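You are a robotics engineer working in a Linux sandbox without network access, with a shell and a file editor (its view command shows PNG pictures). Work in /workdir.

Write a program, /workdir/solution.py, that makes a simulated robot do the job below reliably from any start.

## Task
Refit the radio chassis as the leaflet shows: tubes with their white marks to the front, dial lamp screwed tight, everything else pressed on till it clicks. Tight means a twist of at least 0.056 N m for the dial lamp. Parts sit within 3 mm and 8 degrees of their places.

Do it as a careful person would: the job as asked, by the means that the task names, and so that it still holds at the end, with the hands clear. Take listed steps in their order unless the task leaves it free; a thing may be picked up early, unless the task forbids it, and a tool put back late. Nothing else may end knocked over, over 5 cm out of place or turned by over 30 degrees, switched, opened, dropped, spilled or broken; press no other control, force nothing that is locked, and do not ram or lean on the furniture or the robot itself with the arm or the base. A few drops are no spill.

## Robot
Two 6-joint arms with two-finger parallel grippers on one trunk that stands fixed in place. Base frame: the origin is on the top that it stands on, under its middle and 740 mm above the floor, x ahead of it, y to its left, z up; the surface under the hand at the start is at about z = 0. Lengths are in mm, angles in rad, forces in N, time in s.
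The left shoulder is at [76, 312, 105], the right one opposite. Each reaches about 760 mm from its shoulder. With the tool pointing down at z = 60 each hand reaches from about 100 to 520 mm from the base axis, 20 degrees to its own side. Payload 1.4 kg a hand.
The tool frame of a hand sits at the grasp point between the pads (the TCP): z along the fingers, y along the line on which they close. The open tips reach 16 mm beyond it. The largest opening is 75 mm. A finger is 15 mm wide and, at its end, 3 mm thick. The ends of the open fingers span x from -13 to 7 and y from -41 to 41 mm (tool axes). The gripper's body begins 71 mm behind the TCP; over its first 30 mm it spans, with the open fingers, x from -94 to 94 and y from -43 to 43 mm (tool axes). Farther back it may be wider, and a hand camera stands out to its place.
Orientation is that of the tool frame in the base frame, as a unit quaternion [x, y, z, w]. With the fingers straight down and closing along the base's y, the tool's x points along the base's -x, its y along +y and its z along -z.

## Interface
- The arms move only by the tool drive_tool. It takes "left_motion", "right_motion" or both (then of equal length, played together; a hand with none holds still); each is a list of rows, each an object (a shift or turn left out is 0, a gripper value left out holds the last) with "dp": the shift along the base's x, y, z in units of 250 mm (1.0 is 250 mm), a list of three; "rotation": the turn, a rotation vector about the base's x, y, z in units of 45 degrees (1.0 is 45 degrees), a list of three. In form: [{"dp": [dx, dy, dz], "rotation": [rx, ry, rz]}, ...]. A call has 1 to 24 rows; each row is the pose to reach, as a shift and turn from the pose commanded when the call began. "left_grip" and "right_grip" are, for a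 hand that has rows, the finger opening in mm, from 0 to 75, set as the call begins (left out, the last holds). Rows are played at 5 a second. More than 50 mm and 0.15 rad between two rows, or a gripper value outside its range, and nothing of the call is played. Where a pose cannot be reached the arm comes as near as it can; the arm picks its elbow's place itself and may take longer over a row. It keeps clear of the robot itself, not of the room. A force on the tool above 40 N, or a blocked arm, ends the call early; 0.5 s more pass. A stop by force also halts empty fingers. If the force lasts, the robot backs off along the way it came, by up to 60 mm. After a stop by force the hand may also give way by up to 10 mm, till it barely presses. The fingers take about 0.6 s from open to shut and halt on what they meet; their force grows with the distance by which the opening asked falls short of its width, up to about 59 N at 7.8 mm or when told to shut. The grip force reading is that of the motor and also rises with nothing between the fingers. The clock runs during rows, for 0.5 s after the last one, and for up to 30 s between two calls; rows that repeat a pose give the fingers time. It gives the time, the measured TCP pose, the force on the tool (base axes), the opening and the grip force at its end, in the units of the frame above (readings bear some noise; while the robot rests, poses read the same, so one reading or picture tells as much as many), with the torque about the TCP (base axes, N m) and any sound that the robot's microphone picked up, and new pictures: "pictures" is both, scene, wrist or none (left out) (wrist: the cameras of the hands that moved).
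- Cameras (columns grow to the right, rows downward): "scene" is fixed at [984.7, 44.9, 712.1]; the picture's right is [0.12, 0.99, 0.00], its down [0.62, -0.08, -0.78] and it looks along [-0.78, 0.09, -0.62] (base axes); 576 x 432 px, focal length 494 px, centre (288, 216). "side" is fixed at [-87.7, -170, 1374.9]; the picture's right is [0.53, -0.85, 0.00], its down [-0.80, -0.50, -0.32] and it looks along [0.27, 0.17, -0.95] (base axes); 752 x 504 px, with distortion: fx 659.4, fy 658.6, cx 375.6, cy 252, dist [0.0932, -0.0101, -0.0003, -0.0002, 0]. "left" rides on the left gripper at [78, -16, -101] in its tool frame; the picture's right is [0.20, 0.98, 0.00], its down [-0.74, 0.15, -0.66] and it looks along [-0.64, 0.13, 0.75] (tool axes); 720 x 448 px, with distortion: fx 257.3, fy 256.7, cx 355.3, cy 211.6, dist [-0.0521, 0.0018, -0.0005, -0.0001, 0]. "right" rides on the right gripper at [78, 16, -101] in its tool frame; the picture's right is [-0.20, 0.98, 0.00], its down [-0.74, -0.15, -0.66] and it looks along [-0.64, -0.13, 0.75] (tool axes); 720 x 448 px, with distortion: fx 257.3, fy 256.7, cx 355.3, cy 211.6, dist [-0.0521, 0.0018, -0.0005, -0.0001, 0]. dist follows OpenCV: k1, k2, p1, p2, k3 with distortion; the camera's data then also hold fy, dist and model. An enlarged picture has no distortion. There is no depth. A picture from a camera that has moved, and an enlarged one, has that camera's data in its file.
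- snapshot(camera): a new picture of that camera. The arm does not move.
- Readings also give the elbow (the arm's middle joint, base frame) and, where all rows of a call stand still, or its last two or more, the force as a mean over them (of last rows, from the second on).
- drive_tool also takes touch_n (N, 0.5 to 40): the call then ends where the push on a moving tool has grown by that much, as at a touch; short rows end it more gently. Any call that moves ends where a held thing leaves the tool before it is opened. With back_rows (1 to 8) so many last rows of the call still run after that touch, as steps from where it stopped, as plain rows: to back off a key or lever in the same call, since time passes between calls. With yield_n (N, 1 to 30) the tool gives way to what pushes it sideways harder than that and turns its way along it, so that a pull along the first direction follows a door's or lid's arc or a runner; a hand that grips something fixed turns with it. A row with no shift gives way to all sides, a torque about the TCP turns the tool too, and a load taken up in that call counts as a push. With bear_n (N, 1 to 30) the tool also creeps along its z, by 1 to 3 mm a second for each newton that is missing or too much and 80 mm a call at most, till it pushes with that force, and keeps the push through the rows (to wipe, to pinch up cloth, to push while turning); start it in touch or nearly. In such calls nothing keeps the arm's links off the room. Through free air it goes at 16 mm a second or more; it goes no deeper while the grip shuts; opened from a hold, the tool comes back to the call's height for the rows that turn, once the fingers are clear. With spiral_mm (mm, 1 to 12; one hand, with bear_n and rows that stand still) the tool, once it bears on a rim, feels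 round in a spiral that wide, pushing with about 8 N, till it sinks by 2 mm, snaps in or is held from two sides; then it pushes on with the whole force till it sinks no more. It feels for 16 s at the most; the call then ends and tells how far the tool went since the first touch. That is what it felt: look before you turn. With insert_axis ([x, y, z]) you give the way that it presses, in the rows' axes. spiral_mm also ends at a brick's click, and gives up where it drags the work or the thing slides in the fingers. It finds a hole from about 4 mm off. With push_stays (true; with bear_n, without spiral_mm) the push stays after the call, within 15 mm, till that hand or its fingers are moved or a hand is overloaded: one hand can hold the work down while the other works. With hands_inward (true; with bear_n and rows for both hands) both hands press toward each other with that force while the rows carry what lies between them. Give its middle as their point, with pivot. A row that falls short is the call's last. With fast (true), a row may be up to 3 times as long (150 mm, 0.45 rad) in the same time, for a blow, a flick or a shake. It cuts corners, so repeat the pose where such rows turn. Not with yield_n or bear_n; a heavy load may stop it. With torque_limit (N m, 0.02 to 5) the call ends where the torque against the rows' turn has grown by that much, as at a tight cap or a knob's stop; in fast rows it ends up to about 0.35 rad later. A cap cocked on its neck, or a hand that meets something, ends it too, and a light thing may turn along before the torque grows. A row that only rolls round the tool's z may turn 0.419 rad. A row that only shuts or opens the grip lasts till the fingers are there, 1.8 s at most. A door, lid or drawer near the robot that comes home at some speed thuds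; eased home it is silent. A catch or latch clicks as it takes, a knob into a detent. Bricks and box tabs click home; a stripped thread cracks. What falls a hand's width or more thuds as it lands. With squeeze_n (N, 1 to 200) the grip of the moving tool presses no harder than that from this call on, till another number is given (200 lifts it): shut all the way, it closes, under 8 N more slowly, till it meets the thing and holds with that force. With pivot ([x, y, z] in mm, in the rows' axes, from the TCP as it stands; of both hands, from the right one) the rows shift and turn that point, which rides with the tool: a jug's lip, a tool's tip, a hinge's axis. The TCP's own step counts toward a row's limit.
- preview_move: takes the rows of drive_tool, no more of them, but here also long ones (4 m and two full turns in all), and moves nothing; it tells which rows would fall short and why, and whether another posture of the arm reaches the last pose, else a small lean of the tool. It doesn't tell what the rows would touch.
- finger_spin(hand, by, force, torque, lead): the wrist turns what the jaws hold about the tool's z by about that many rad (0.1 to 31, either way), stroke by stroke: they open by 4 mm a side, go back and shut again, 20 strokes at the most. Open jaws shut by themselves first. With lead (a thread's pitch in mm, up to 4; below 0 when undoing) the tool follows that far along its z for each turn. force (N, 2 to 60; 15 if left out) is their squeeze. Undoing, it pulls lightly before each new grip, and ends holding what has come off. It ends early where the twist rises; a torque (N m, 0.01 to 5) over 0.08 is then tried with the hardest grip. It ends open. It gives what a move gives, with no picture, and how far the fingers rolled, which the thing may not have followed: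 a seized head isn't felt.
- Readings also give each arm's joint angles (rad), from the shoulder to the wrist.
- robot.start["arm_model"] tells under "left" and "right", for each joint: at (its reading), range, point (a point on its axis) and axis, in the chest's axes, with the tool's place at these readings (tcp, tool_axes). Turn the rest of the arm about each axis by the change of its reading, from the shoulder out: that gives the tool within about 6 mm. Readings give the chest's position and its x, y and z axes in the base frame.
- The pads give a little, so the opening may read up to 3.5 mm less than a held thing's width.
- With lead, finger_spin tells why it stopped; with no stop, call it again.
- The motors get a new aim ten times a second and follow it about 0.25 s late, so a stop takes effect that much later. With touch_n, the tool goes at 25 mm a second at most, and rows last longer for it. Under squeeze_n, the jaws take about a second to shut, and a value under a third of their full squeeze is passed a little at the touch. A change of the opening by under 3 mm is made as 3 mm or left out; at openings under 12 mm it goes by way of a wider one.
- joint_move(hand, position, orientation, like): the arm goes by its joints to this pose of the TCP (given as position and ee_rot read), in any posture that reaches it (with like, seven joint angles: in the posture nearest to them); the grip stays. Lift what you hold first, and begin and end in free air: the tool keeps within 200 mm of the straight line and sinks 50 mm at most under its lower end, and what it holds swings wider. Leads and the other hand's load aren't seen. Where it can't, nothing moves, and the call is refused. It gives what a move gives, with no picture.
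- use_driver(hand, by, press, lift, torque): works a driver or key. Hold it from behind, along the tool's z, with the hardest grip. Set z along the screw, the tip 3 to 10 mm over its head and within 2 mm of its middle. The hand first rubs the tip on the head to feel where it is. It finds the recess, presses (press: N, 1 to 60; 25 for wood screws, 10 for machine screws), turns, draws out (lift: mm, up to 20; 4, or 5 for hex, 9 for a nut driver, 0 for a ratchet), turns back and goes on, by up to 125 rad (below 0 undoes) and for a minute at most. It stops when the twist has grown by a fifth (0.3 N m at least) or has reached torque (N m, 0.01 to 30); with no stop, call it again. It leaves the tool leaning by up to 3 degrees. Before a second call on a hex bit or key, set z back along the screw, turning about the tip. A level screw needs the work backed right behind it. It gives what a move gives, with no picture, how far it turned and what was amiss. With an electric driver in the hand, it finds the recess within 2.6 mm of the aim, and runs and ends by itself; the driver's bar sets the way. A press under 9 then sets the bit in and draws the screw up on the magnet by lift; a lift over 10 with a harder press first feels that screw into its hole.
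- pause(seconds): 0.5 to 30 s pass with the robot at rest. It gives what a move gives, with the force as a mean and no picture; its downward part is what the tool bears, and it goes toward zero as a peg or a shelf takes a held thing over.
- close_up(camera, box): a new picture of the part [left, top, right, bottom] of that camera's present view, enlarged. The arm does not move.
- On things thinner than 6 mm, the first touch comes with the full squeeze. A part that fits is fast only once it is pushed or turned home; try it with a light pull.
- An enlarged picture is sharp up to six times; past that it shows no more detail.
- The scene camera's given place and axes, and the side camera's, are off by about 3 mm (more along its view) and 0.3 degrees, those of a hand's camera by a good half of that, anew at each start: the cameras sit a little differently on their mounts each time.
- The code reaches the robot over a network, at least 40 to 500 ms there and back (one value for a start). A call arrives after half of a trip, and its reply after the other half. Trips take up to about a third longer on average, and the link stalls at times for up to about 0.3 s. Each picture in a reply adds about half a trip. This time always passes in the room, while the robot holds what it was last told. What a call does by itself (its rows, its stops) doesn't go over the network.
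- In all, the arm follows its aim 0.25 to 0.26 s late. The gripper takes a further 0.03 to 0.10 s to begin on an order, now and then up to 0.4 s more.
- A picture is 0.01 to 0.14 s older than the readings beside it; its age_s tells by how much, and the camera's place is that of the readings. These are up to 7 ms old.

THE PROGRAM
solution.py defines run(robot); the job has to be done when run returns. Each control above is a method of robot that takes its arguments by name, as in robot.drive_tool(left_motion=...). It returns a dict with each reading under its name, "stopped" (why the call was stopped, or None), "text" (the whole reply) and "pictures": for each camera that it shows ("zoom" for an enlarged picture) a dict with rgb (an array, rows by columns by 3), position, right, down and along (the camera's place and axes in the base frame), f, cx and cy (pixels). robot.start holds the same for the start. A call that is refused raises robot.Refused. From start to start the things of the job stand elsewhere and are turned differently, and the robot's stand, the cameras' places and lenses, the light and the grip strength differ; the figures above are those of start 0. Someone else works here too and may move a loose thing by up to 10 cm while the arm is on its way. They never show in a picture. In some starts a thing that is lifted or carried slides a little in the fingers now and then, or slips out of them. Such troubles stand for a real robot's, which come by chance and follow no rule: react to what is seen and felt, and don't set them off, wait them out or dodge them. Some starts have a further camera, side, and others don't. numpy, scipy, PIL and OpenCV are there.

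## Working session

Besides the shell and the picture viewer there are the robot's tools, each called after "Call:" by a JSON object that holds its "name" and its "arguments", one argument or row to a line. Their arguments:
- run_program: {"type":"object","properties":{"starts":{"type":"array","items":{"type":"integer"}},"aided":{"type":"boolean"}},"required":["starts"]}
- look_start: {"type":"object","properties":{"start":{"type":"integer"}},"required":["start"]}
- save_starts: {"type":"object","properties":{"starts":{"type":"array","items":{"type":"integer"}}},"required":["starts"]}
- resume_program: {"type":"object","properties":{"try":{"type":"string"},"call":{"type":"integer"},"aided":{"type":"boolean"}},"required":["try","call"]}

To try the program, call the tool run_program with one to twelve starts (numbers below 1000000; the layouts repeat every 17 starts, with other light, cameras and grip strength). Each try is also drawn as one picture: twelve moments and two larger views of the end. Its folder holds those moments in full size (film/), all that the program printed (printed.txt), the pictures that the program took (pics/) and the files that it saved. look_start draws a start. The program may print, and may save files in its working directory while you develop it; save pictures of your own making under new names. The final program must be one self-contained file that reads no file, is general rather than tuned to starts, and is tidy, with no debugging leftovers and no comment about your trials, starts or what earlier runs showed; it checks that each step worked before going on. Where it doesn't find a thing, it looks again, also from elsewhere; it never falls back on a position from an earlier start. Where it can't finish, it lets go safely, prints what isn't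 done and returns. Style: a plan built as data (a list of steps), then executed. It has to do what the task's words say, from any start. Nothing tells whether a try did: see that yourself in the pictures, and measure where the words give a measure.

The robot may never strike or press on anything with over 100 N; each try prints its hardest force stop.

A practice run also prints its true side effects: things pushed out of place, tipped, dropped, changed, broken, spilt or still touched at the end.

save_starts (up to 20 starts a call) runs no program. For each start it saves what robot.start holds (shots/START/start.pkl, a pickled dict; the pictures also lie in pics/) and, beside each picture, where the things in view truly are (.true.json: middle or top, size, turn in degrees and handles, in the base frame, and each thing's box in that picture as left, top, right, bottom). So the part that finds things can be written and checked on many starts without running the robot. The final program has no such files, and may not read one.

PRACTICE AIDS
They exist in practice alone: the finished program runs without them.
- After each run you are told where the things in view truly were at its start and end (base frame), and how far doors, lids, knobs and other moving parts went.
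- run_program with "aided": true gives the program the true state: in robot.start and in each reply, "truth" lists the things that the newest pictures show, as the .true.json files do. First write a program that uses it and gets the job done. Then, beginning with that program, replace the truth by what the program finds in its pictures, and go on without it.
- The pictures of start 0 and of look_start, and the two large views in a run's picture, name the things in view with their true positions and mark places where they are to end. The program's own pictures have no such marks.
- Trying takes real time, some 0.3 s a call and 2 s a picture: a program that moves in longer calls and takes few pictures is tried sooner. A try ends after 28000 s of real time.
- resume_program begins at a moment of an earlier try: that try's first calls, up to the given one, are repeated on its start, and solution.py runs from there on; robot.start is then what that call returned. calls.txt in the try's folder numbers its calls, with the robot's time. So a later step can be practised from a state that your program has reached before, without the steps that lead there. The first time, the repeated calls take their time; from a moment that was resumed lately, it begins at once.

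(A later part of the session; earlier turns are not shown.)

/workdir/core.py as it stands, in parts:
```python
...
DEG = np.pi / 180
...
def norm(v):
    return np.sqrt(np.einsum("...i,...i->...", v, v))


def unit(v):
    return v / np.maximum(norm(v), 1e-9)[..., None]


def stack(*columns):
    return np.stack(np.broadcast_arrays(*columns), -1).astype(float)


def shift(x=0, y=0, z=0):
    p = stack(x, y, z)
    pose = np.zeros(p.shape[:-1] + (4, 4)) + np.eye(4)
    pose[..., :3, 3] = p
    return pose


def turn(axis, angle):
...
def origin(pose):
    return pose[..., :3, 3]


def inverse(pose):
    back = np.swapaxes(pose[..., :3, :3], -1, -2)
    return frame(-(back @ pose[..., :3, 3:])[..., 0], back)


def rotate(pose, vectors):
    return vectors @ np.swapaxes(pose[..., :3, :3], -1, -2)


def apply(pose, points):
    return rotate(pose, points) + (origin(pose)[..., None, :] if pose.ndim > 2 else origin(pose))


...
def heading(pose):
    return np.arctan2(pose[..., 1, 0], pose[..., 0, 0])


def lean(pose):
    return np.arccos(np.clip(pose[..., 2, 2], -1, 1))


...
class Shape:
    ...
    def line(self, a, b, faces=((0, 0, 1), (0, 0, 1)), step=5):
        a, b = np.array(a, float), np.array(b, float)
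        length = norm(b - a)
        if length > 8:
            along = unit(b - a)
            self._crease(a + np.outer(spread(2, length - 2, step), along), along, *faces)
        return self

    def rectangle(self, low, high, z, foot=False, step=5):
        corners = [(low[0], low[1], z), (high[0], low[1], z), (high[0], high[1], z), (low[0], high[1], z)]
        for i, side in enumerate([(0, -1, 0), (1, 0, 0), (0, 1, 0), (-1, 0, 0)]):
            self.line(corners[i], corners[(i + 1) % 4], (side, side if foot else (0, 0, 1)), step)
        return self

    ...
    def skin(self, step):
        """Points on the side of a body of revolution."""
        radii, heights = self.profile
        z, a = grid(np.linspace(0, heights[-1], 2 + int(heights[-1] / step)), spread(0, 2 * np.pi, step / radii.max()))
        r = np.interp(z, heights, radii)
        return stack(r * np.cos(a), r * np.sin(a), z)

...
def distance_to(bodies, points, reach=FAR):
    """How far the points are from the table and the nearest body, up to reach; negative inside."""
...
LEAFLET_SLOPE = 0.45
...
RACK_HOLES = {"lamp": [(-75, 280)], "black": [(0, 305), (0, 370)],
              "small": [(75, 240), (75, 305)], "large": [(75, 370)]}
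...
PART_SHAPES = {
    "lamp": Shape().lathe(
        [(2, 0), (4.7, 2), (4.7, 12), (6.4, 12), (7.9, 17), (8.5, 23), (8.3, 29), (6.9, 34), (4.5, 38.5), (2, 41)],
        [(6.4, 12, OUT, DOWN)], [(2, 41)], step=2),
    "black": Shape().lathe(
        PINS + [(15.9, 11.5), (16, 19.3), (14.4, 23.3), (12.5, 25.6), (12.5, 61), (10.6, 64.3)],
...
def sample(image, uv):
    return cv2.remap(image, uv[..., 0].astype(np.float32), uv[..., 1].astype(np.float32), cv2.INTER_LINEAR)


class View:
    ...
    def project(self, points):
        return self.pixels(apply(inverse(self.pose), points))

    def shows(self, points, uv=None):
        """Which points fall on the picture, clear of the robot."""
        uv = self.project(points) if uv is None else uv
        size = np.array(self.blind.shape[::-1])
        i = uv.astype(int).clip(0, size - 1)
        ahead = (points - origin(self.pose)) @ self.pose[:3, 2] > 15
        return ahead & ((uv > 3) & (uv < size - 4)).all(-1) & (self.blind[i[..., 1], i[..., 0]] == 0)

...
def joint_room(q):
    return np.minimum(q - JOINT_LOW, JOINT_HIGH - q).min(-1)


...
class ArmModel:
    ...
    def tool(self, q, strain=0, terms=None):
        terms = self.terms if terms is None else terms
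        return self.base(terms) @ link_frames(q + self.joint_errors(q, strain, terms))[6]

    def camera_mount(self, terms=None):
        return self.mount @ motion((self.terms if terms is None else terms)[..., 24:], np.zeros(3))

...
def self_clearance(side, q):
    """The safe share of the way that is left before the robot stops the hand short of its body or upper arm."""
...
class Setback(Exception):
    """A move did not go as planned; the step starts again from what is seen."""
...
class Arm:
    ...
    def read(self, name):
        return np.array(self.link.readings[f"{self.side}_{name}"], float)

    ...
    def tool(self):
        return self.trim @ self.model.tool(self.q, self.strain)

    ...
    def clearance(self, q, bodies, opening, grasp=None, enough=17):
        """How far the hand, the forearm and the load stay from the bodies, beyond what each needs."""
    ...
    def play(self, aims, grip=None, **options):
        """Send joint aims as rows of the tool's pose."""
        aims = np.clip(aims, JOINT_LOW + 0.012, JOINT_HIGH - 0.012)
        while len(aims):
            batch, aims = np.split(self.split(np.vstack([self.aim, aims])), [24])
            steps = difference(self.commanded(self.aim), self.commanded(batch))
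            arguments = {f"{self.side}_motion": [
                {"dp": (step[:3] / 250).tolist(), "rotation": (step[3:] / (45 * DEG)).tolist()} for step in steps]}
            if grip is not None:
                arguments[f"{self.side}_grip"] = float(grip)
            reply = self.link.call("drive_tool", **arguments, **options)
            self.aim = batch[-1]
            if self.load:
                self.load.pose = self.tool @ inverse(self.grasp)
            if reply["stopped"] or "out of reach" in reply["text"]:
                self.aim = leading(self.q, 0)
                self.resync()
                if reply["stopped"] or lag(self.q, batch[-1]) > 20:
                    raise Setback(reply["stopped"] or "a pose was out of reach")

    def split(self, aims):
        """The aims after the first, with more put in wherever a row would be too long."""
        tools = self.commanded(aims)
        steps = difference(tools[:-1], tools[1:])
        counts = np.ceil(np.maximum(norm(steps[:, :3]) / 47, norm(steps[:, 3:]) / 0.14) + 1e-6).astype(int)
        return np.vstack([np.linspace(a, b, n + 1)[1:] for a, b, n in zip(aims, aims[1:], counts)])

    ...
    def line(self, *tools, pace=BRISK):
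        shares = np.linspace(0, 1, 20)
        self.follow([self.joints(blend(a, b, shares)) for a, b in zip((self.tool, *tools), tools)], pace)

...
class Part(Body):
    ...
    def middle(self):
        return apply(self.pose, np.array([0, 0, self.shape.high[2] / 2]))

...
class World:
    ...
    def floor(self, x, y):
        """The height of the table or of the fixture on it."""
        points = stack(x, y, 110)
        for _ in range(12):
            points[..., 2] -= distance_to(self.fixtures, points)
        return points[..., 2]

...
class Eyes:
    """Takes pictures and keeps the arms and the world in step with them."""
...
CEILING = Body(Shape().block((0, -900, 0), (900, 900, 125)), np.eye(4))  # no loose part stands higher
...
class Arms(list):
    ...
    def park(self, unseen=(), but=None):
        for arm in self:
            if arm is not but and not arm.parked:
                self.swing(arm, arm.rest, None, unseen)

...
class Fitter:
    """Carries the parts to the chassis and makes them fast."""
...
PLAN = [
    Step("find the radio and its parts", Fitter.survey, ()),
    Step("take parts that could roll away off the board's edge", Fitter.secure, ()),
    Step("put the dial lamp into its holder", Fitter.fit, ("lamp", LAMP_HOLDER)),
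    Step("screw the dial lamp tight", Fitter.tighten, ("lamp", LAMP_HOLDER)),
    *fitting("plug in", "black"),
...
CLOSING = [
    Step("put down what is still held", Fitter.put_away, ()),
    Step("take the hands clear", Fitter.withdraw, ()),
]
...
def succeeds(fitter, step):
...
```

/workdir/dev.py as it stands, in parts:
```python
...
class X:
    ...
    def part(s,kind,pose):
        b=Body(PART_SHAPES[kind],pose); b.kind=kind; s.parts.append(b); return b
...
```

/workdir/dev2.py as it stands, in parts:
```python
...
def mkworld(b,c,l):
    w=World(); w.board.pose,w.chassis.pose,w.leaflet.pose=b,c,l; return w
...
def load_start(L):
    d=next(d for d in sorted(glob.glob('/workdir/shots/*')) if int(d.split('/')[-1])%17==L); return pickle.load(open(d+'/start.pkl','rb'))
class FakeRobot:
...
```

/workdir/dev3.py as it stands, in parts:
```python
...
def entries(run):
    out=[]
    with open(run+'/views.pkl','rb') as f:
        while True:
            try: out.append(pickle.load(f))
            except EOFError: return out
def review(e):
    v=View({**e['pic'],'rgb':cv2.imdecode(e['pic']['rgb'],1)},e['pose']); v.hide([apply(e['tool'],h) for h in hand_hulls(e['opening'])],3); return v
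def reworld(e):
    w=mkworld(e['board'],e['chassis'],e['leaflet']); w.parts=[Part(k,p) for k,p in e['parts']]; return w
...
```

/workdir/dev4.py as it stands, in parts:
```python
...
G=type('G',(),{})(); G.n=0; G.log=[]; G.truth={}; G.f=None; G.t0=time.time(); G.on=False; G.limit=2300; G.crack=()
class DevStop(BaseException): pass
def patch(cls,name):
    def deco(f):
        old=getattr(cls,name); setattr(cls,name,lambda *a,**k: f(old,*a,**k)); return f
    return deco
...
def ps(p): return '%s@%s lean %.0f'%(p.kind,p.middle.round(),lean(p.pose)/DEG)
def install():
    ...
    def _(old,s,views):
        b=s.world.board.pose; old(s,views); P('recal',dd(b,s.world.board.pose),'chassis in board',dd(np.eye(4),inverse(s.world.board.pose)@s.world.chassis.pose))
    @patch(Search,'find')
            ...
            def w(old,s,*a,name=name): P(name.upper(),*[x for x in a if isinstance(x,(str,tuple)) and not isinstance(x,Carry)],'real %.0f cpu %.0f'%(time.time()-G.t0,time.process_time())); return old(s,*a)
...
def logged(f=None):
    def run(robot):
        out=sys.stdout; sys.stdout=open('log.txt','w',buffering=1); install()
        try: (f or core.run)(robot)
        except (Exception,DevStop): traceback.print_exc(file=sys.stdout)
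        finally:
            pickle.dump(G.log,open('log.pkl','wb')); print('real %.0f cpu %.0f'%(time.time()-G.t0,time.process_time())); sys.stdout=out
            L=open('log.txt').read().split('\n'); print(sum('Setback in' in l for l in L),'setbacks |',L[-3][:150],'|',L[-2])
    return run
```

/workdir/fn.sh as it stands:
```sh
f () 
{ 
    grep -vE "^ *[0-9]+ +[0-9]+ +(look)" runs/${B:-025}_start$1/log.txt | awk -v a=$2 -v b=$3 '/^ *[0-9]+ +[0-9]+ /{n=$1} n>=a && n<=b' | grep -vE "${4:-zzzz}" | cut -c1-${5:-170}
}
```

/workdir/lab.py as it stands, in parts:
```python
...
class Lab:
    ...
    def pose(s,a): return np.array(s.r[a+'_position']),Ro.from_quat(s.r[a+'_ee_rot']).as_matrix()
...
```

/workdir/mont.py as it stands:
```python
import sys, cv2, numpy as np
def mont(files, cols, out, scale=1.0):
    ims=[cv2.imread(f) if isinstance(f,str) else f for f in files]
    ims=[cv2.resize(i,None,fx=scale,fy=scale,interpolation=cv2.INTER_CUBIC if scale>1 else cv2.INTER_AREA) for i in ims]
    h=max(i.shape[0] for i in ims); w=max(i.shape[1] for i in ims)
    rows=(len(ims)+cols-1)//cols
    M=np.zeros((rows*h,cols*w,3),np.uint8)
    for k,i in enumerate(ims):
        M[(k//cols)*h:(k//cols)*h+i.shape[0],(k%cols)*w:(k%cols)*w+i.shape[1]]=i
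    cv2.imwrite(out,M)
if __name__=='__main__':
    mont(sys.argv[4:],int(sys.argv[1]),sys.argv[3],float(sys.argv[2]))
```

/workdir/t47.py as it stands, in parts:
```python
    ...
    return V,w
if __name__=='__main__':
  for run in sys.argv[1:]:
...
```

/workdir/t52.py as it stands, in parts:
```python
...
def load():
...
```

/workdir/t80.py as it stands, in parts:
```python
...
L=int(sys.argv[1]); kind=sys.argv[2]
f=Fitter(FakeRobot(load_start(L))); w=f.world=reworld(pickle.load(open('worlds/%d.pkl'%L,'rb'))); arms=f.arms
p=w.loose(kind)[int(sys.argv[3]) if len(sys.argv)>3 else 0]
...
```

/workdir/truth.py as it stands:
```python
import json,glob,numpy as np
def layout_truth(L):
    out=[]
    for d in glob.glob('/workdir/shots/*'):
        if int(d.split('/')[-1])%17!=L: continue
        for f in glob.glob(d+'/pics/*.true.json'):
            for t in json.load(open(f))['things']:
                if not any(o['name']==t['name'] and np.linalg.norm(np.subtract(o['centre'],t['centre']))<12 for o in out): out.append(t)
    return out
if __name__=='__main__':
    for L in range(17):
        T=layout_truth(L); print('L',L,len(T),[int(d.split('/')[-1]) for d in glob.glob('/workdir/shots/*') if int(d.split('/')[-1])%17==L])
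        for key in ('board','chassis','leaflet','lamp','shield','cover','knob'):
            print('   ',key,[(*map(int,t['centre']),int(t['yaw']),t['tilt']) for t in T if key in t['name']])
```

```bash
cd /workdir; cat > t89.py <<'E'
"rectified leaflet from the best wrist views"
from dev4 import *
import sys
out=[]
for run in sys.argv[1:]:
    E=entries('runs/'+run); L=E[-1]['leaflet']
    u,h=np.meshgrid(np.linspace(210,-210,900),np.linspace(265,0,620))
    P3=apply(L,stack(h*LEAFLET_SLOPE,u,h).reshape(-1,3)); best=np.zeros(len(P3)); img=np.zeros((len(P3),3),np.uint8)
    n=rotate(L,unit(np.array([[-1,0,LEAFLET_SLOPE]])))[0]
    for e in E[::2]:
        v=review(e); s=origin(v.pose)-P3[::997]
        if (v.shows(P3[::997])).mean()<.1: continue
        s=origin(v.pose)-P3; uv=v.project(P3); w=v.shows(P3,uv)*(unit(s)@n).clip(0)**2/norm(s)*(unit(-s)@v.pose[:3,2]>.6)
        k=w>best*1.3; best[k]=w[k]; img[k]=sample(v.rgb,uv.reshape(620,900,2)).reshape(-1,3)[k]
    out.append(img.reshape(620,900,3))
cv2.imwrite('v/a.png',np.vstack(out)[...,::-1])
E
python3 t89.py 026_start120 026_start132; ls runs/00[2-6]*/*.png start0 shots | head -40
```

```text
runs/002_start0/film.png
runs/004_start3/film.png
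runs/005_start3/film.png
runs/006_start0/film.png

shots:
0
1
10
100
1000
1002
1003
101
102
103
11
12
13
14
16
17
18
2
3
4
5
54321
54322
54323
54324
6
7
777777
777778
777779
777780
8
9
```

View /workdir/v/a.png

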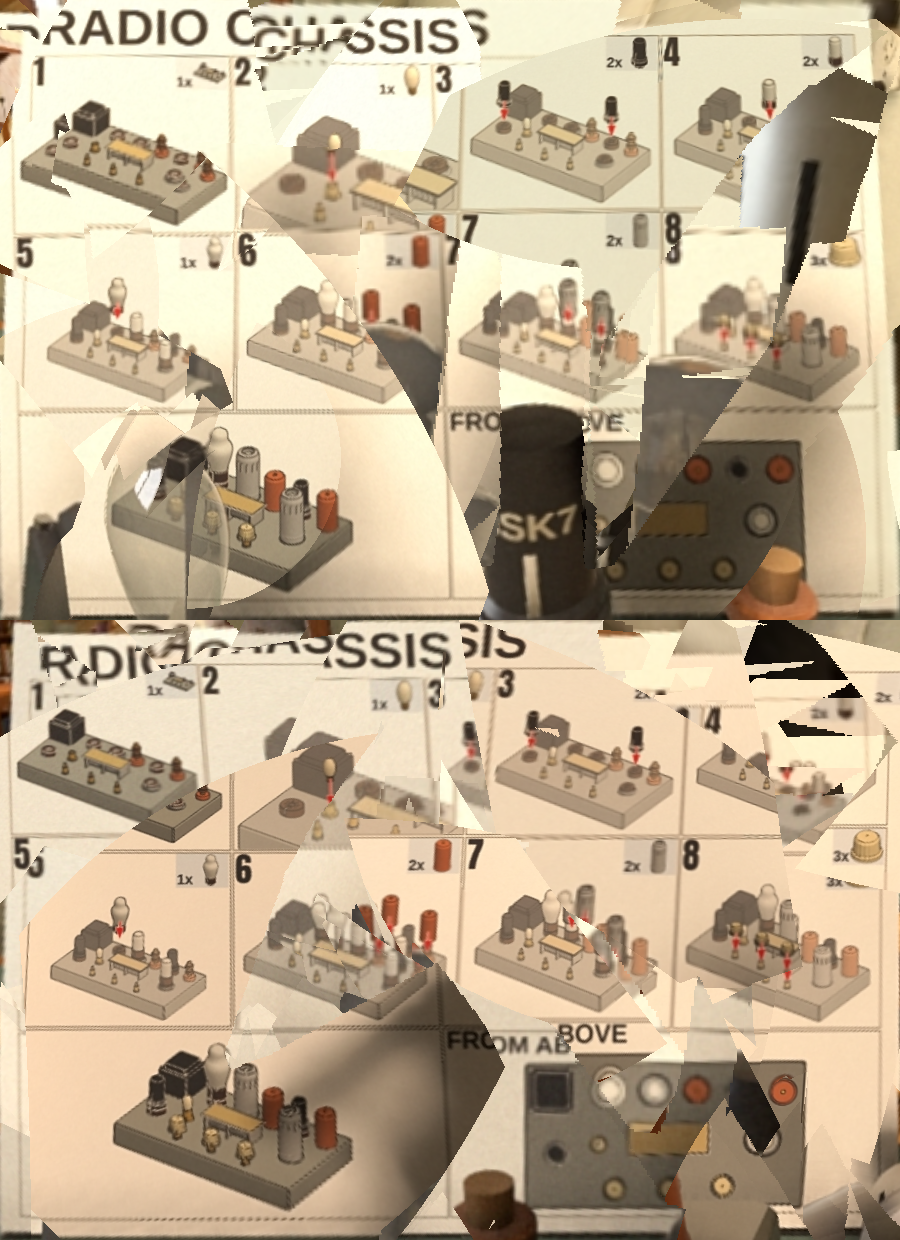

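```bash
cd /workdir; cat > t90.py <<'E'
from dev4 import *
img=np.full((800,2000,3),255,np.uint8)
col={'cover':(0,90,220),'shield':(130,130,130),'knob':(0,180,180),'lamp':(200,0,200)}
for L in range(17):
    w=reworld(pickle.load(open('worlds/%d.pkl'%L,'rb'))); B=w.board.pose
    print(L,origin(B)[:2].round(),round(heading(B)/DEG),'leaflet',apply(inverse(B),origin(w.leaflet.pose))[:2].round(),round((heading(w.leaflet.pose)-heading(B))/DEG),' '.join('%s%s'%(p.kind[:2],apply(inverse(B),p.middle)[:2].round().astype(int).tolist()) for p in w.parts if p.kind in('cover','shield','knob') or lean(p.pose)>.5).replace(', ',','))
    for p in w.parts:
        if p.kind in col:
            for k,T in enumerate((inverse(B),np.eye(4))):
                pts=apply(T@p.pose,p.shape.skin(5)); uv=np.c_[(500,1500)[k]-pts[:,1]*.8,(400,700)[k]-pts[:,0]*.8].astype(np.int32)
                cv2.polylines(img,[cv2.convexHull(uv)],True,col[p.kind],1)
for a,b in(((-130,-420),(130,420)),((-83,-180),(107,180))): cv2.rectangle(img,(int(500-a[1]*.8),int(400-a[0]*.8)),(int(500-b[1]*.8),int(400-b[0]*.8)),(0,0,0),1)
for x,y in((0,0),(60,300),(60,-300)): cv2.circle(img,(int(1500-y*.8),int(700-x*.8)),40,(0,0,0),1)
cv2.imwrite('v/a.png',img)
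E
python3 t90.py; grep -n "def reworld" -A12 dev3.py; grep -n "def truth_world" -A22 dev2.py; grep -n "class FakeRobot" -A12 dev*.py
```

```text
0 [321. 125.] 2 leaflet [ 196. -119.] -5 co[25,-306] co[183,-66] sh[69,-383] sh[-127,-224] kn[90,-273] kn[-100,-349] la[-44,284] kn[-149,-409]
1 [347. 127.] 1 leaflet [164. -41.] 1 co[-119,-110] co[-10,-244] sh[123,-378] sh[0,-407] kn[-88,-339] kn[-228,-311] kn[82,-308]
2 [359. 140.] -2 leaflet [166.  28.] -1 co[78,-230] co[-127,-220] sh[30,-359] sh[106,-410] kn[-71,-414] kn[-176,-323] kn[-109,-349]
3 [340. 130.] 0 leaflet [188.  42.] -2 co[-43,-343] co[59,-399] sh[6,-227] sh[259,-257] kn[-81,-407] kn[-125,-329] kn[-140,-228]
4 [290. 130.] 0 leaflet [188.  50.] -1 co[130,-355] co[67,-225] sh[137,-213] sh[55,-400] kn[-105,-382] kn[-101,-249] kn[-213,-279]
5 [339.  34.] -3 leaflet [185. -22.] 1 co[9,-381] co[7,-250] sh[116,-384] sh[116,-299] kn[-114,-427] kn[-100,-224] kn[-109,-304]
6 [352.  84.] 1 leaflet [167.  18.] -2 co[143,-294] co[-73,-267] sh[-5,-329] sh[-116,-125] kn[-125,-372] kn[44,-376] kn[-119,-278]
7 [343.  33.] -1 leaflet [182. -52.] 0 co[7,-243] co[-131,-433] sh[116,-331] sh[51,-412] kn[-75,-365] kn[-138,-300] kn[12,-341]
8 [340. -70.] 0 leaflet [172.  44.] 2 co[122,-252] co[-32,-441] sh[265,-333] sh[-122,-171] kn[-129,-316] kn[-59,-220] kn[-210,-367]
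9 [338. 102.] 0 leaflet [170.  86.] -3 co[65,-253] co[76,-401] sh[118,-229] sh[-127,-38] kn[-86,-414] kn[-54,-314] kn[-137,-329]
10 [345. 149.] 0 leaflet [170. -58.] 1 co[-131,-215] co[24,-370] sh[-67,-245] sh[129,-399] kn[-211,-358] kn[-102,-364] kn[-142,59] la[-44,297]
11 [346. 105.] 0 leaflet [170.  45.] 2 co[76,-364] sh[-85,-226] kn[-233,-277] kn[-202,-339] kn[1,-232] co[-175,-5] sh[-59,-365] la[-44,260]
12 [297. 182.] 0 leaflet [186. -71.] 0 co[84,-265] co[-127,-125] sh[15,-396] sh[-119,-215] kn[-18,-223] kn[-232,-321] kn[-77,-392]
13 [343.  31.] 0 leaflet [190. -12.] 1 co[143,-291] co[100,-397] sh[138,-220] sh[-91,-429] kn[-141,-366] kn[-192,-277] kn[-6,-244]
14 [345. 176.] 0 leaflet [175.  50.] 0 co[59,-312] co[118,-375] sh[-40,-318] sh[36,-432] kn[-130,-30] kn[-209,-300] kn[-76,-365]
15 [337. 228.] 0 leaflet [189.  14.] -1 co[-8,-339] co[103,-400] sh[132,-342] sh[94,-269] kn[-231,-377] kn[-71,-258] kn[-108,-377]
16 [358.  40.] 0 leaflet [160. -78.] 2 co[-13,-252] co[-98,-240] sh[65,-252] sh[95,-390] kn[-155,-414] kn[-209,-321] kn[26,-399]
30:def reworld(e):
31-    w=mkworld(e['board'],e['chassis'],e['leaflet']); w.parts=[Part(k,p) for k,p in e['parts']]; return w
32-def survey_world(S):
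33-    E=entries('runs/012_start%d'%S); w=reworld(E[-1]); lf=[t for e in E for t in e['truth'] if 'leaflet' in t['name']]
34-    if lf: w.leaflet.pose=flat_pose(lf[0],-96)
35-    w.parts=[]; return [review(e) for e in E],w
36-def start_no(): return int(os.getcwd().split('start')[-1])
37-def draw(view,bodies,others=(),k=1,col=(0,255,0),im=None):
38-    if im is None: im=cv2.resize(view.rgb[...,::-1],None,fx=k,fy=k,interpolation=cv2.INTER_CUBIC)
39-    for b in bodies:
40-        P,T,f=b.shape.edges(origin(inverse(b.pose)@view.pose)); P=apply(b.pose,P[f]); P=P[view.sees(P,[*bodies,*others])]
41-        for u in view.project(P): cv2.circle(im,tuple(((u+.5)*k*16-8).astype(int)),14,col,-1,cv2.LINE_AA,4)
42-    return im
16:def truth_world(T,sign=1):
17-    g=lambda n:next((t for t in T if n in t['name']),None)
18-    lf=g('leaflet') or dict(centre=[610,g('board')['centre'][1]],yaw=-90)
19-    w=mkworld(flat_pose(g('board')),flat_pose(g('chassis')),flat_pose(lf,-96))
20-    for t in T:
21-        if kind_of(t): w.parts.append(Part(kind_of(t),truth_pose(t,sign)))
22-    return w
23-def load_start(L):
24-    d=next(d for d in sorted(glob.glob('/workdir/shots/*')) if int(d.split('/')[-1])%17==L); return pickle.load(open(d+'/start.pkl','rb'))
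25-class FakeRobot:
26-    def __init__(s,st): s.start=st
27-STEPS=[('lamp',LAMP_HOLDER)]+[(k,at) for k in('black','small','large') for at in SOCKETS[k]]+[('cover',at) for at in COILS]+[('shield',at) for at in SOCKETS['small']]+[('knob',at) for at in SHAFTS]
28-def describe(c,part):
29-    T=part.pose@c.grasp; z=c.grasp[:3,2]; x=c.grasp[:3,0]; pitch=np.arctan2(-x[2],-z[2])/DEG
30-    return '%-5s h%d pitch %4.0f -> %s %s lean %.0f cost %.1f  q %s | %s'%(c.arm.side,c.hold[0],pitch,'SEAT' if c.final else 'rest',origin(c.goal).round(),lean(c.goal)/DEG,c.cost,(c.arm.solve(T)[0]/DEG).round(),(c.arm.solve(c.goal@c.grasp)[0]/DEG).round())
dev2.py:25:class FakeRobot:
dev2.py-26-    def __init__(s,st): s.start=st
dev2.py-27-STEPS=[('lamp',LAMP_HOLDER)]+[(k,at) for k in('black','small','large') for at in SOCKETS[k]]+[('cover',at) for at in COILS]+[('shield',at) for at in SOCKETS['small']]+[('knob',at) for at in SHAFTS]
dev2.py-28-def describe(c,part):
dev2.py-29-    T=part.pose@c.grasp; z=c.grasp[:3,2]; x=c.grasp[:3,0]; pitch=np.arctan2(-x[2],-z[2])/DEG
dev2.py-30-    return '%-5s h%d pitch %4.0f -> %s %s lean %.0f cost %.1f  q %s | %s'%(c.arm.side,c.hold[0],pitch,'SEAT' if c.final else 'rest',origin(c.goal).round(),lean(c.goal)/DEG,c.cost,(c.arm.solve(T)[0]/DEG).round(),(c.arm.solve(c.goal@c.grasp)[0]/DEG).round())
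```

View /workdir/v/a.png

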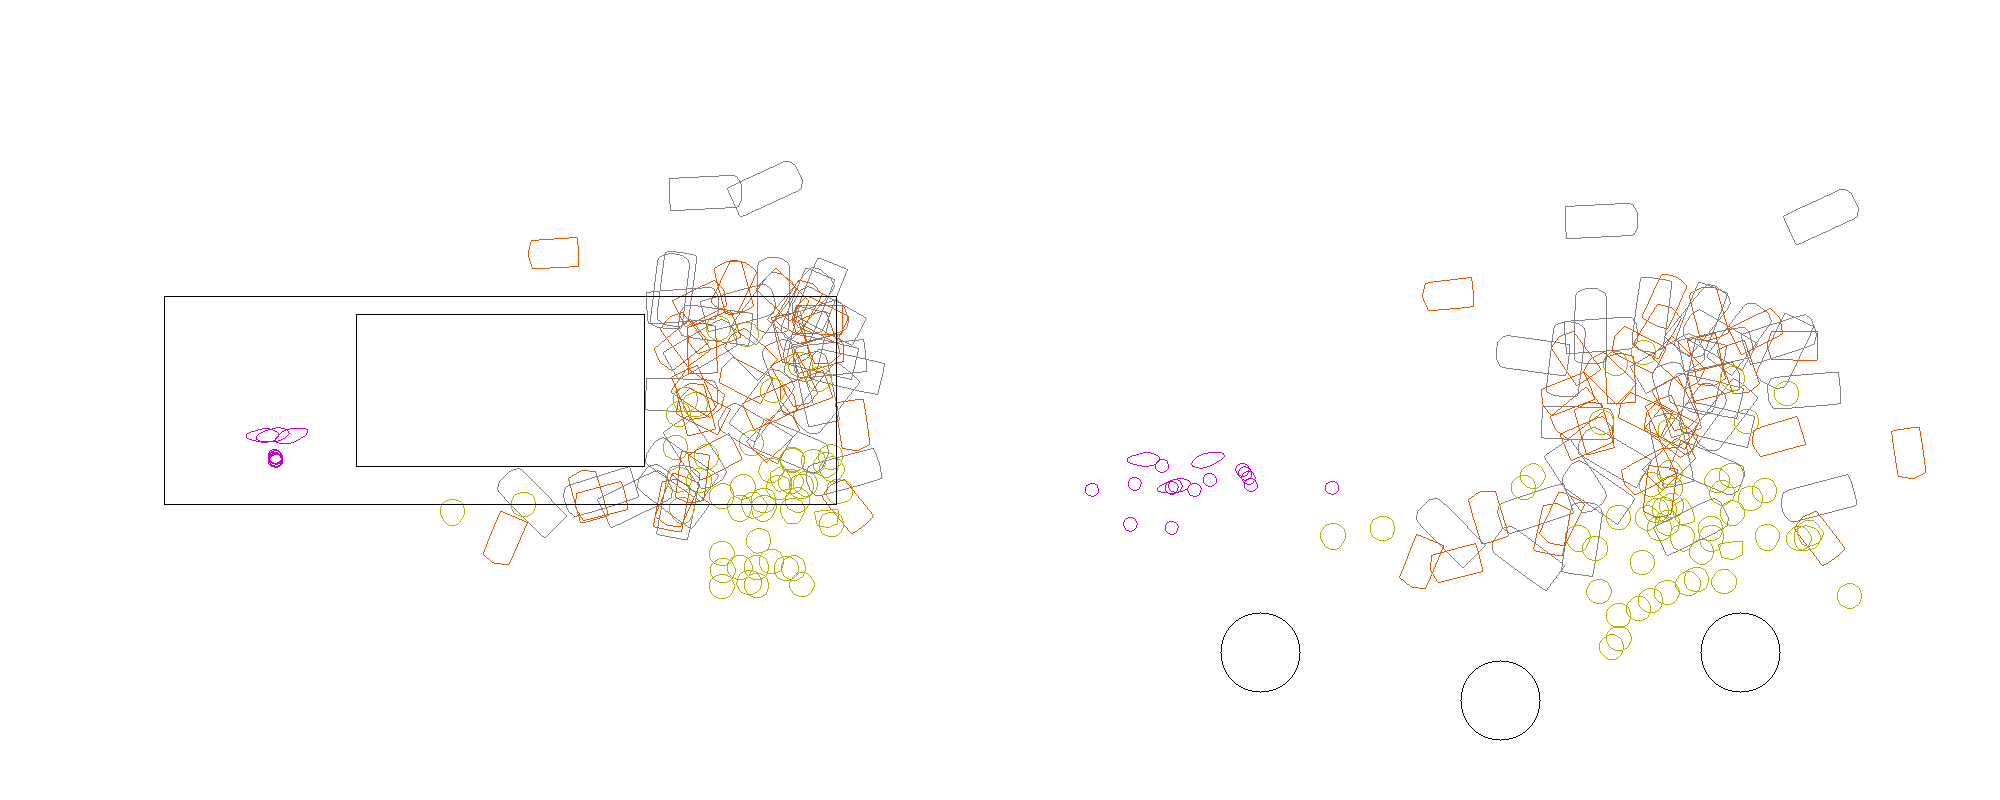

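```bash
cd /workdir; cat > t91.py <<'E'
"the real planning code on made-up layouts, with perfect motion and sight"
from dev4 import *
import io,contextlib
W=[reworld(pickle.load(open('worlds/%d.pkl'%L,'rb'))) for L in range(17)]
POOL={k:[apply(inverse(w.board.pose),p.middle)[:2] for w in W for p in w.parts if (p.kind=='knob')==(k=='knob') and p.kind in('cover','shield','knob')] for k in('cover','shield','knob')}
def rest(w,kind,xy,yaw,tilt):
    s=PART_SHAPES[kind]; T=shift(*xy)@turn('z',yaw)@turn('y',tilt)@shift(z=-s.high[2]/2); P=apply(T,s.skin(3))
    return shift(z=(w.floor(P[:,0],P[:,1])-P[:,2]).max())@T
def layout(seed):
    r=np.random.default_rng(seed); B=shift(r.choice([290,r.uniform(320,360),r.uniform(335,360)]),r.uniform(-70,230))@turn('z',r.uniform(-3,3)*DEG)
    w=mkworld(B,B@shift(12+r.uniform(-3,3),r.uniform(-3,3))@turn('z',r.uniform(-1,1)*DEG),B@shift(r.uniform(160,196),r.uniform(-120,90))@turn('z',r.uniform(-4,3)*DEG)); w.parts=[]
    for k,yaws in(('large',[0]),('small',[-15,20]),('black',[10,-25]),('lamp',[0])):
        for at,y in zip(RACK_HOLES[k],yaws): w.parts.append(Part(k,B@shift(*at,12)@turn('z',y*DEG)))
    if r.random()<.25: w.parts[-1].pose=rest(w,'lamp',apply(B,np.array([r.uniform(-46,-34),r.uniform(255,305),0]))[:2],heading(B)+r.choice([-1,1])*90*DEG+r.uniform(-3,3)*DEG,90*DEG)
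    if w.parts[-1].middle[2]>22 and lean(w.parts[-1].pose)>1: w.parts[-1].pose=B@shift(-75,280,12)
    for k in('shield','shield','cover','cover','knob','knob','knob'):
        while 1:
            xy=POOL[k][r.integers(len(POOL[k]))]+r.uniform(-15,15,2)+(r.random()<.1)*r.uniform(-70,70,2)
            p=Part(k,rest(w,k,apply(B,np.r_[xy,0])[:2],r.uniform(0,6.28),90*DEG*(k!='knob' or r.random()<.03)))
            P=apply(p.pose,p.shape.skin(4))
            if P[:,2].min()<10 and distance_to(w.parts,P+(0,0,0),20)[P[:,2]>15].min()>(8 if r.random()<.85 else 0) and distance_to(w.robot,P,20)[P[:,2]>15].min()>5: break
        w.parts.append(p)
    return w
def install():
    def play(s,aims,grip=None,**o):
        q=s.want; s.aim=np.array(aims[-1]); s._q=q
        if grip is not None: s._o=grip if grip else G.width
        if s.load: s.load.pose=s.tool@inverse(s.grasp)
    oldq=Arm.q; Arm.q=property(lambda s:s._q if hasattr(s,'_q') else oldq.fget(s)); Arm.opening=property(lambda s:getattr(s,'_o',75)); Arm.strain=property(lambda s:np.zeros(6))
    def follow(s,legs,pace,**o):
        s.want=legs[-1][-1]
        if joint_room(s.want)<-.05: raise Setback('a pose was out of reach')
        s.play([s.want],**o)
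    def grip(s,o,**k): s.want=s.q; s.play([s.q],o)
    Arm.play,Arm.follow,Arm.grip,Arm.resync=play,follow,grip,lambda s:None
    Eyes.look=lambda s,a:type('V',(),dict(pose=a.tool@a.model.camera_mount()))
    Eyes.check=lambda *a:None; Eyes.refit=lambda *a:True; Fitter.has_slid=lambda *a:False
    def put(s,arm,goal): arm.line(goal@arm.grasp); return True
    Fitter.press_on=Fitter.set_down=put
    Fitter.survey=lambda s:s.arms.park([CEILING])
    def stroke(s,part,carry,angle,limit=9): carry.arm.grip(37); return np.array([0. if limit==9 else 1.])
    Fitter.stroke=stroke
    class S:
        def __init__(s,w,v): s.v=v
        def confirms(s,p): return True
        def again(s,p):
            if not s.v: print('NO VIEW',ps(p))
            return True
    core.Search=S; core.read_mark=lambda *a:(0,1)
    @patch(Fitter,'take')
    def _(old,s,part,c):
        G.part=part
        if c.hold: G.width=c.hold[2]; G.o+=' '+part.kind[:2]+('*' if c.goal is None else '')+'%.0f'%c.cost
        return old(s,part,c)
install()
def one(seed,w=None):
    f=Fitter(FakeRobot(load_start(1))); n=w or layout(seed); G.o=''; G.f=f; t=time.time(); out=io.StringIO(); ok=True
    for k in('board','chassis','leaflet'): getattr(f.world,k).pose=getattr(n,k).pose
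    f.world.parts=n.parts
    with contextlib.redirect_stdout(out):
        for st in PLAN+CLOSING:
            if not core.succeeds(f,st): ok=False; print('FAILED',ps(G.part),'in board',apply(inverse(n.board.pose),G.part.middle).round(),'axis',G.part.pose[:3,2],'board',origin(n.board.pose)[:2].round()); break
    L=out.getvalue().split('\n'); import collections
    print(seed,'ok' if ok else 'FAIL',G.o,'t%.0f'%(time.time()-t),' | '.join('%dx %s'%(n,l.replace('Setback in ','')) for l,n in collections.Counter(L).items() if l),flush=True); return f
if __name__=='__main__':
    for seed in range(*map(int,sys.argv[1:])): one(seed)
E
export OMP_NUM_THREADS=1 OPENBLAS_NUM_THREADS=1; (timeout 550 python3 t91.py 0 40 2 > a.txt 2>&1 &) ; timeout 550 python3 t91.py 1 40 2 > b.txt 2>&1; cat a.txt b.txt | cut -c1-420
```

```text
Traceback (most recent call last):
  File "/workdir/t91.py", line 66, in <module>
    for seed in range(*map(int,sys.argv[1:])): one(seed)
                                               ~~~^^^^^^
  File "/workdir/t91.py", line 62, in one
    if not core.succeeds(f,st): ok=False; print('FAILED',ps(G.part),'in board',apply(inverse(n.board.pose),G.part.middle).round(),'axis',G.part.pose[:3,2],'board',origin(n.board.pose)[:2].round()); break
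                                                            ^^^^^^
AttributeError: 'G' object has no attribute 'part'
Traceback (most recent call last):
  File "/workdir/t91.py", line 66, in <module>
    for seed in range(*map(int,sys.argv[1:])): one(seed)
                                               ~~~^^^^^^
  File "/workdir/t91.py", line 62, in one
    if not core.succeeds(f,st): ok=False; print('FAILED',ps(G.part),'in board',apply(inverse(n.board.pose),G.part.middle).round(),'axis',G.part.pose[:3,2],'board',origin(n.board.pose)[:2].round()); break
                                                            ^^^^^^
AttributeError: 'G' object has no attribute 'part'
```

```bash
cd /workdir; python3 - <<'E'
import re
s=open('t91.py').read()
s=s.replace("G.o=''; G.f=f;","G.o=''; G.f=f; G.part=n.parts[0];")
open('t91.py','w').write(s)
E
export OMP_NUM_THREADS=1 OPENBLAS_NUM_THREADS=1; timeout 550 python3 t91.py 1 2 2>&1 | cut -c1-600
```

```text
1 FAIL  t0 10x 'find the radio and its parts': 'FakeRobot' object has no attribute 'Refused'. | 1x FAILED large@[372. 583.  67.] lean 0 in board [ 75. 370.  67.] axis [0. 0. 1.] board [290. 215.]
```

```bash
cd /workdir; sed -i 's/for st in PLAN+CLOSING:/f.survey()\n        for st in PLAN[1:]+CLOSING:/' t91.py
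export OMP_NUM_THREADS=1 OPENBLAS_NUM_THREADS=1; timeout 550 python3 t91.py 1 2 2>&1 | cut -c1-600 && ( (timeout 500 python3 t91.py 0 40 2 > a.txt 2>&1 &) ; timeout 500 python3 t91.py 3 40 2 > b.txt 2>&1; cat a.txt b.txt | cut -c1-420 )
```

```text
1 ok  sh5 co11 la1 bl0 bl0 sm0 sm0 la0 co6 co0 co9 co5 sh0 sh10 sh5 sh0 kn1 kn1 kn1 t39 
0 ok  sh6 sh7 la*19 la6 bl0 bl7 sm3 sm1 la0 co6 co0 co8 co4 sh0 sh1 kn1 kn1 kn1 t35 
2 ok  sh9 co6 la*15 la5 bl0 bl8 bl3 sm8 sm4 sm1 la1 co0 co9 co5 sh4 sh8 sh3 kn1 kn1 kn1 t32 
4 ok  co9 la1 bl0 bl8 bl3 sm8 sm4 sm1 la1 co5 co6 sh5 sh0 sh12 sh8 kn0 kn1 kn1 t52 
6 ok  co11 la1 bl0 bl2 sm1 sm0 la0 co6 co10 co3 sh5 sh0 sh9 sh2 kn1 kn1 kn*13 kn1 t36 
8 ok  sh10 co10 co5 la1 bl0 bl0 sm0 sm0 la0 co0 co5 sh4 sh5 sh0 kn1 kn1 kn1 t18 
10 ok  co8 la1 bl0 bl8 sm7 sm1 la0 co4 co10 co3 sh4 sh9 sh4 kn1 kn1 kn1 t22 
12 ok  co*13 la1 bl0 bl2 sm2 sm0 la0 co5 co0 co9 co0 sh6 sh10 sh5 kn1 kn1 kn*14 kn1 t39 
14 FAIL  co5 co6 la*15 la5 bl0 bl0 sm0 sm0 la0 co0 co0 sh5 sh0 sh10 sh5 sh0 kn1 kn1 kn1 t45 10x 'press on knob 3 of 3': there is no free path. | 1x FAILED knob@[ 68. -85. 125.] lean 0 in board [-226. -270.  125.] axis [ 0. -0.  1.] board [290. 188.]
16 ok  co7 la1 bl0 bl2 sm1 sm0 la0 co2 co14 co4 sh3 sh11 sh2 kn1 kn1 kn1 t35 
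18 ok  co5 la1 bl0 bl7 bl3 sm8 sm4 sm2 la1 co0 co9 co4 sh3 sh9 sh4 kn1 kn1 kn1 t37 
20 ok  sh5 la1 bl0 bl1 sm0 sm0 la0 co7 co0 co5 sh0 sh6 sh1 kn1 kn1 kn*16 kn1 t23 
22 ok  sh7 la*16 la6 bl0 bl0 sm0 sm0 la0 co5 co0 co9 co5 sh1 sh6 sh1 kn2 kn3 kn2 t41 
24 FAIL  la1 bl0 bl1 sm0 sm0 la0 co9 co0 co8 sh5 sh0 sh11 sh6 sh1 kn1 kn2 t63 10x 'press on knob 3 of 3': no hand can get at the knob. | 1x FAILED knob@[ 136. -289.   10.] lean 0 in board [-212. -369.   10.] axis [0. 0. 1.] board [345.  82.]
3 ok  sh5 sh5 la1 bl0 bl0 sm0 sm0 la0 co9 co5 co*12 co9 co0 sh0 sh5 kn1 kn1 kn1 t28 
5 ok  sh7 la*14 la5 bl0 bl5 sm2 sm1 la0 co11 co6 co10 co5 co0 sh0 sh14 sh10 sh5 kn1 kn1 kn1 t56 
7 ok  sh8 la1 bl0 bl7 sm5 sm1 la0 co6 co0 co6 co0 sh4 sh*12 sh12 sh7 kn1 kn1 kn1 t43 
9 ok  co7 la*14 la6 bl0 bl0 sm0 sm0 la0 co0 co7 co0 sh5 sh0 sh10 sh5 sh0 kn1 kn2 kn*20 kn1 t48 1x 'press on knob 3 of 3': there is no free path.
11 ok  sh12 sh5 co9 la1 bl0 bl7 bl2 sm8 sm4 sm2 la1 co4 co10 co5 co0 sh0 sh6 sh2 kn1 kn1 kn3 t25 
13 ok  sh7 co9 la1 bl0 bl1 sm1 sm0 la0 co4 co3 sh0 sh11 sh6 sh1 kn1 kn1 kn8 t34 
15 ok  la1 bl0 bl7 bl2 sm7 sm1 la0 co7 co0 co7 co3 sh4 sh7 sh1 kn1 kn1 kn1 t31 
17 FAIL  la1 bl0 bl2 sm1 sm0 la0 co8 co2 co6 co0 sh4 sh12 sh4 kn1 kn1 t55 10x 'press on knob 3 of 3': no hand can get at the knob. | 1x FAILED knob@[ 134. -277.   10.] lean 0 in board [-210. -324.   10.] axis [0. 0. 1.] board [354.  40.]
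19 ok  sh5 co5 co6 la1 bl0 bl7 bl3 sm8 sm4 sm1 la1 co0 co0 sh0 sh11 sh3 kn1 kn1 kn1 t34 
21 FAIL  la1 bl0 bl9 bl4 sm8 sm4 sm2 la1 co6 co0 co9 co5 sh5 sh0 sh13 sh8 kn1 kn5 t81 10x 'press on knob 3 of 3': no hand can get at the knob. | 1x FAILED knob@[ 131. -350.   10.] lean 0 in board [-224. -304.   10.] axis [0. 0. 1.] board [351. -43.]
23 ok  la1 bl0 bl5 sm5 sm0 la0 co3 co5 sh5 sh0 sh7 sh1 kn1 kn1 kn2 t19 
25 ok  sh5 la1 bl0 bl0 sm0 sm0 la0 co4 co7 sh0 sh6 sh1 kn1 kn3 kn3 t18 
```

```bash
cd /workdir; export B=026; . ./fn.sh; grep -B14 -A22 "no free path" runs/026_start123/log.txt | grep -v "look " | cut -c1-210; cat > t92.py <<'E'
from t91 import *
import core
old=core.plan_path
def pp(arm,bodies,goal,opening):
    try: return old(arm,bodies,goal,opening)
    except Setback:
        g=arm.grasp if arm.load else None; Q=np.array([arm.q,goal])
        if not hasattr(G,'case'): G.case=(arm,bodies,goal,opening,arm.q,g); print('NOPATH',arm.side,(Q/DEG).round(),origin(arm.model.tool(Q)).round(),'gaps',arm.clearance(Q,bodies,opening,g),'self',self_clearance(arm.side,Q),file=sys.stderr)
        raise
core.plan_path=pp
for s in sys.argv[1:]:
    one(int(s))
    if hasattr(G,'case'): del G.case
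E
OMP_NUM_THREADS=1 python3 t92.py 14 9 2>&1 | cut -c1-300
```

```text
 721 1279       fit knob q0.64 n54 [-0.1  0.  -0.2] [-0.1  0.1  0. ] T[-0.  1. -0.] z111 tilt 1 yaw 268.0
 724 1282       fit knob q0.63 n108 [-0.1  0.  -0.1] [-0.1  0.2  0. ] T[-0.  1.  0.] z87 tilt 0 yaw 269.0
 730 1289     hover 74 [-1.4  0.1 11.9] [-0.4  0.3 -0.2] miss 1.4 T[ 0. -0. -0.] z87 tilt 0 yaw 269.0
 732 1293     press 6 [-0.1 -0.1  1.5] [-0.6  0.3 -0.2] F [1.3 3.8 7.6] w 26.4 T[-1. -0. -1.] z76 tilt 0 yaw 269.0
 733 1294    [drive_tool] heard: snap
 733 1294     press 12 [0.1 1.2 0.2] [ 0.1  0.  -0.2] F [ 0.5  3.9 12.3] w 26.4 T[-0. -1. -0.] z75 tilt 0 yaw 269.0
 735 1296       fit knob q0.62 n106 [-0.1  0.  -0. ] [-0.1  0.1  0. ] T[ 0.  0. -1.] z75 tilt 0 yaw 269.0
 736 1298     grip 46 -> 46.4 
 738 1299       fit knob q0.73 n99 [-0.1 -0.1  0.3] [0. 0. 0.] T[ 0. -0. -1.] z75 tilt 0 yaw 270.0
 738 1299   plan knob@[  79. -146.   10.] lean 0  right h11 pitch   10 -> SEAT [232.  59.  65.] lean 0 cost 1.1  q [ 84. -25.  57. -43.   2.  27.] | [ 63.  26. -10. -27.   3.  36.] 0.2s
Setback in 'press on knob 3 of 3': there is no free path.
 738 1299 RECOVER real 2576 cpu 157
 740 1303     grip 60 -> 60.3 
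 741 1304   plan knob@[  79. -146.   10.] lean 0  right h11 pitch   10 -> SEAT [232.  59.  65.] lean 0 cost 1.1  q [ 84. -25.  57. -43.   2.  27.] | [ 63.  26. -10. -27.   3.  36.] 0.2s
 745 1315   again True [1.08, 1.08, 0.96, 0.76, 0.79] knob@[  80. -146.   10.] lean 0 turned 0 T[-2.  0. -0.] z10 tilt 0 yaw 94.0
 745 1315   plan knob@[  80. -146.   10.] lean 0 insp right h11 pitch   10 -> SEAT [232.  59.  65.] lean 0 cost 1.1  q [ 84. -25.  57. -43.   2.  27.] | [ 63.  26. -10. -27.   3.  36.] 0.2s
 745 1315 TAKE real 2595 cpu 159
 748 1321       fit knob q0.68 n98 [ 0.9 -0.6  0. ] [0. 0. 0.] T[-3.  1. -0.] z10 tilt 0 yaw 94.0
 750 1323       fit knob q0.54 n98 [-0.3  0.4  0. ] [-0. -0. -0.] T[-3.  0. -0.] z10 tilt 0 yaw 94.0
 751 1325     grip 0 -> 26.4 200
 752 1325       fit knob q0.50 n59 [0.1 0.5 0.1] [-0.  0. -0.] T[-3. -0. -0.] z10 tilt 1 yaw 94.0
 753 1326 DELIVER real 2610 cpu 159
 755 1330       fit knob q0.73 n59 [ 0.1 -0.1  0. ] [-0.1  0.1 -0. ] T[-1. -0.  0.] z111 tilt 1 yaw 65.0
 758 1333       fit knob q0.73 n117 [-0. -0.  0.] [-0.1  0.2 -0. ] T[-1.  0.  0.] z89 tilt 1 yaw 64.0
 760 1336     hover 74 [-0.1 -0.3 13.6] [-0.3  0.2  0. ] miss 0.6 T[-1. -0.  0.] z89 tilt 1 yaw 64.0
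 762 1339     press 6 [-0.6  0.3  1.3] [-0.9  0.6  0.1] F [1.6 4.2 6.8] w 26.1 T[-0. -1. -1.] z76 tilt 1 yaw 64.0
NOPATH left [[-82.  27.  -5. -23.   0. -79.]
 [-56.  -0.  15. -15.  -0.  63.]] [[ 68. -85.  57.]
 [234. 113. 122.]] gaps [10.2 17. ] self [10.2 18. ]
14 FAIL  co5 co6 la*15 la5 bl0 bl0 sm0 sm0 la0 co0 co0 sh5 sh0 sh10 sh5 sh0 kn1 kn1 kn1 t39 10x 'press on knob 3 of 3': there is no free path. | 1x FAILED knob@[ 68. -85. 125.] lean 0 in board [-226. -270.  125.] axis [ 0. -0.  1.] board [290. 188.]
NOPATH right [[ 73.  35. -29. -30.  19.  37.]
 [ 75. -13.  33.  -8.   2.  64.]] [[ 230.  155.  120.]
 [  65. -152.  103.]] gaps [17. 17.] self [18. 18.]
9 ok  co7 la*14 la6 bl0 bl0 sm0 sm0 la0 co0 co7 co0 sh5 sh0 sh10 sh5 sh0 kn1 kn2 kn*20 kn1 t46 1x 'press on knob 3 of 3': there is no free path.
```

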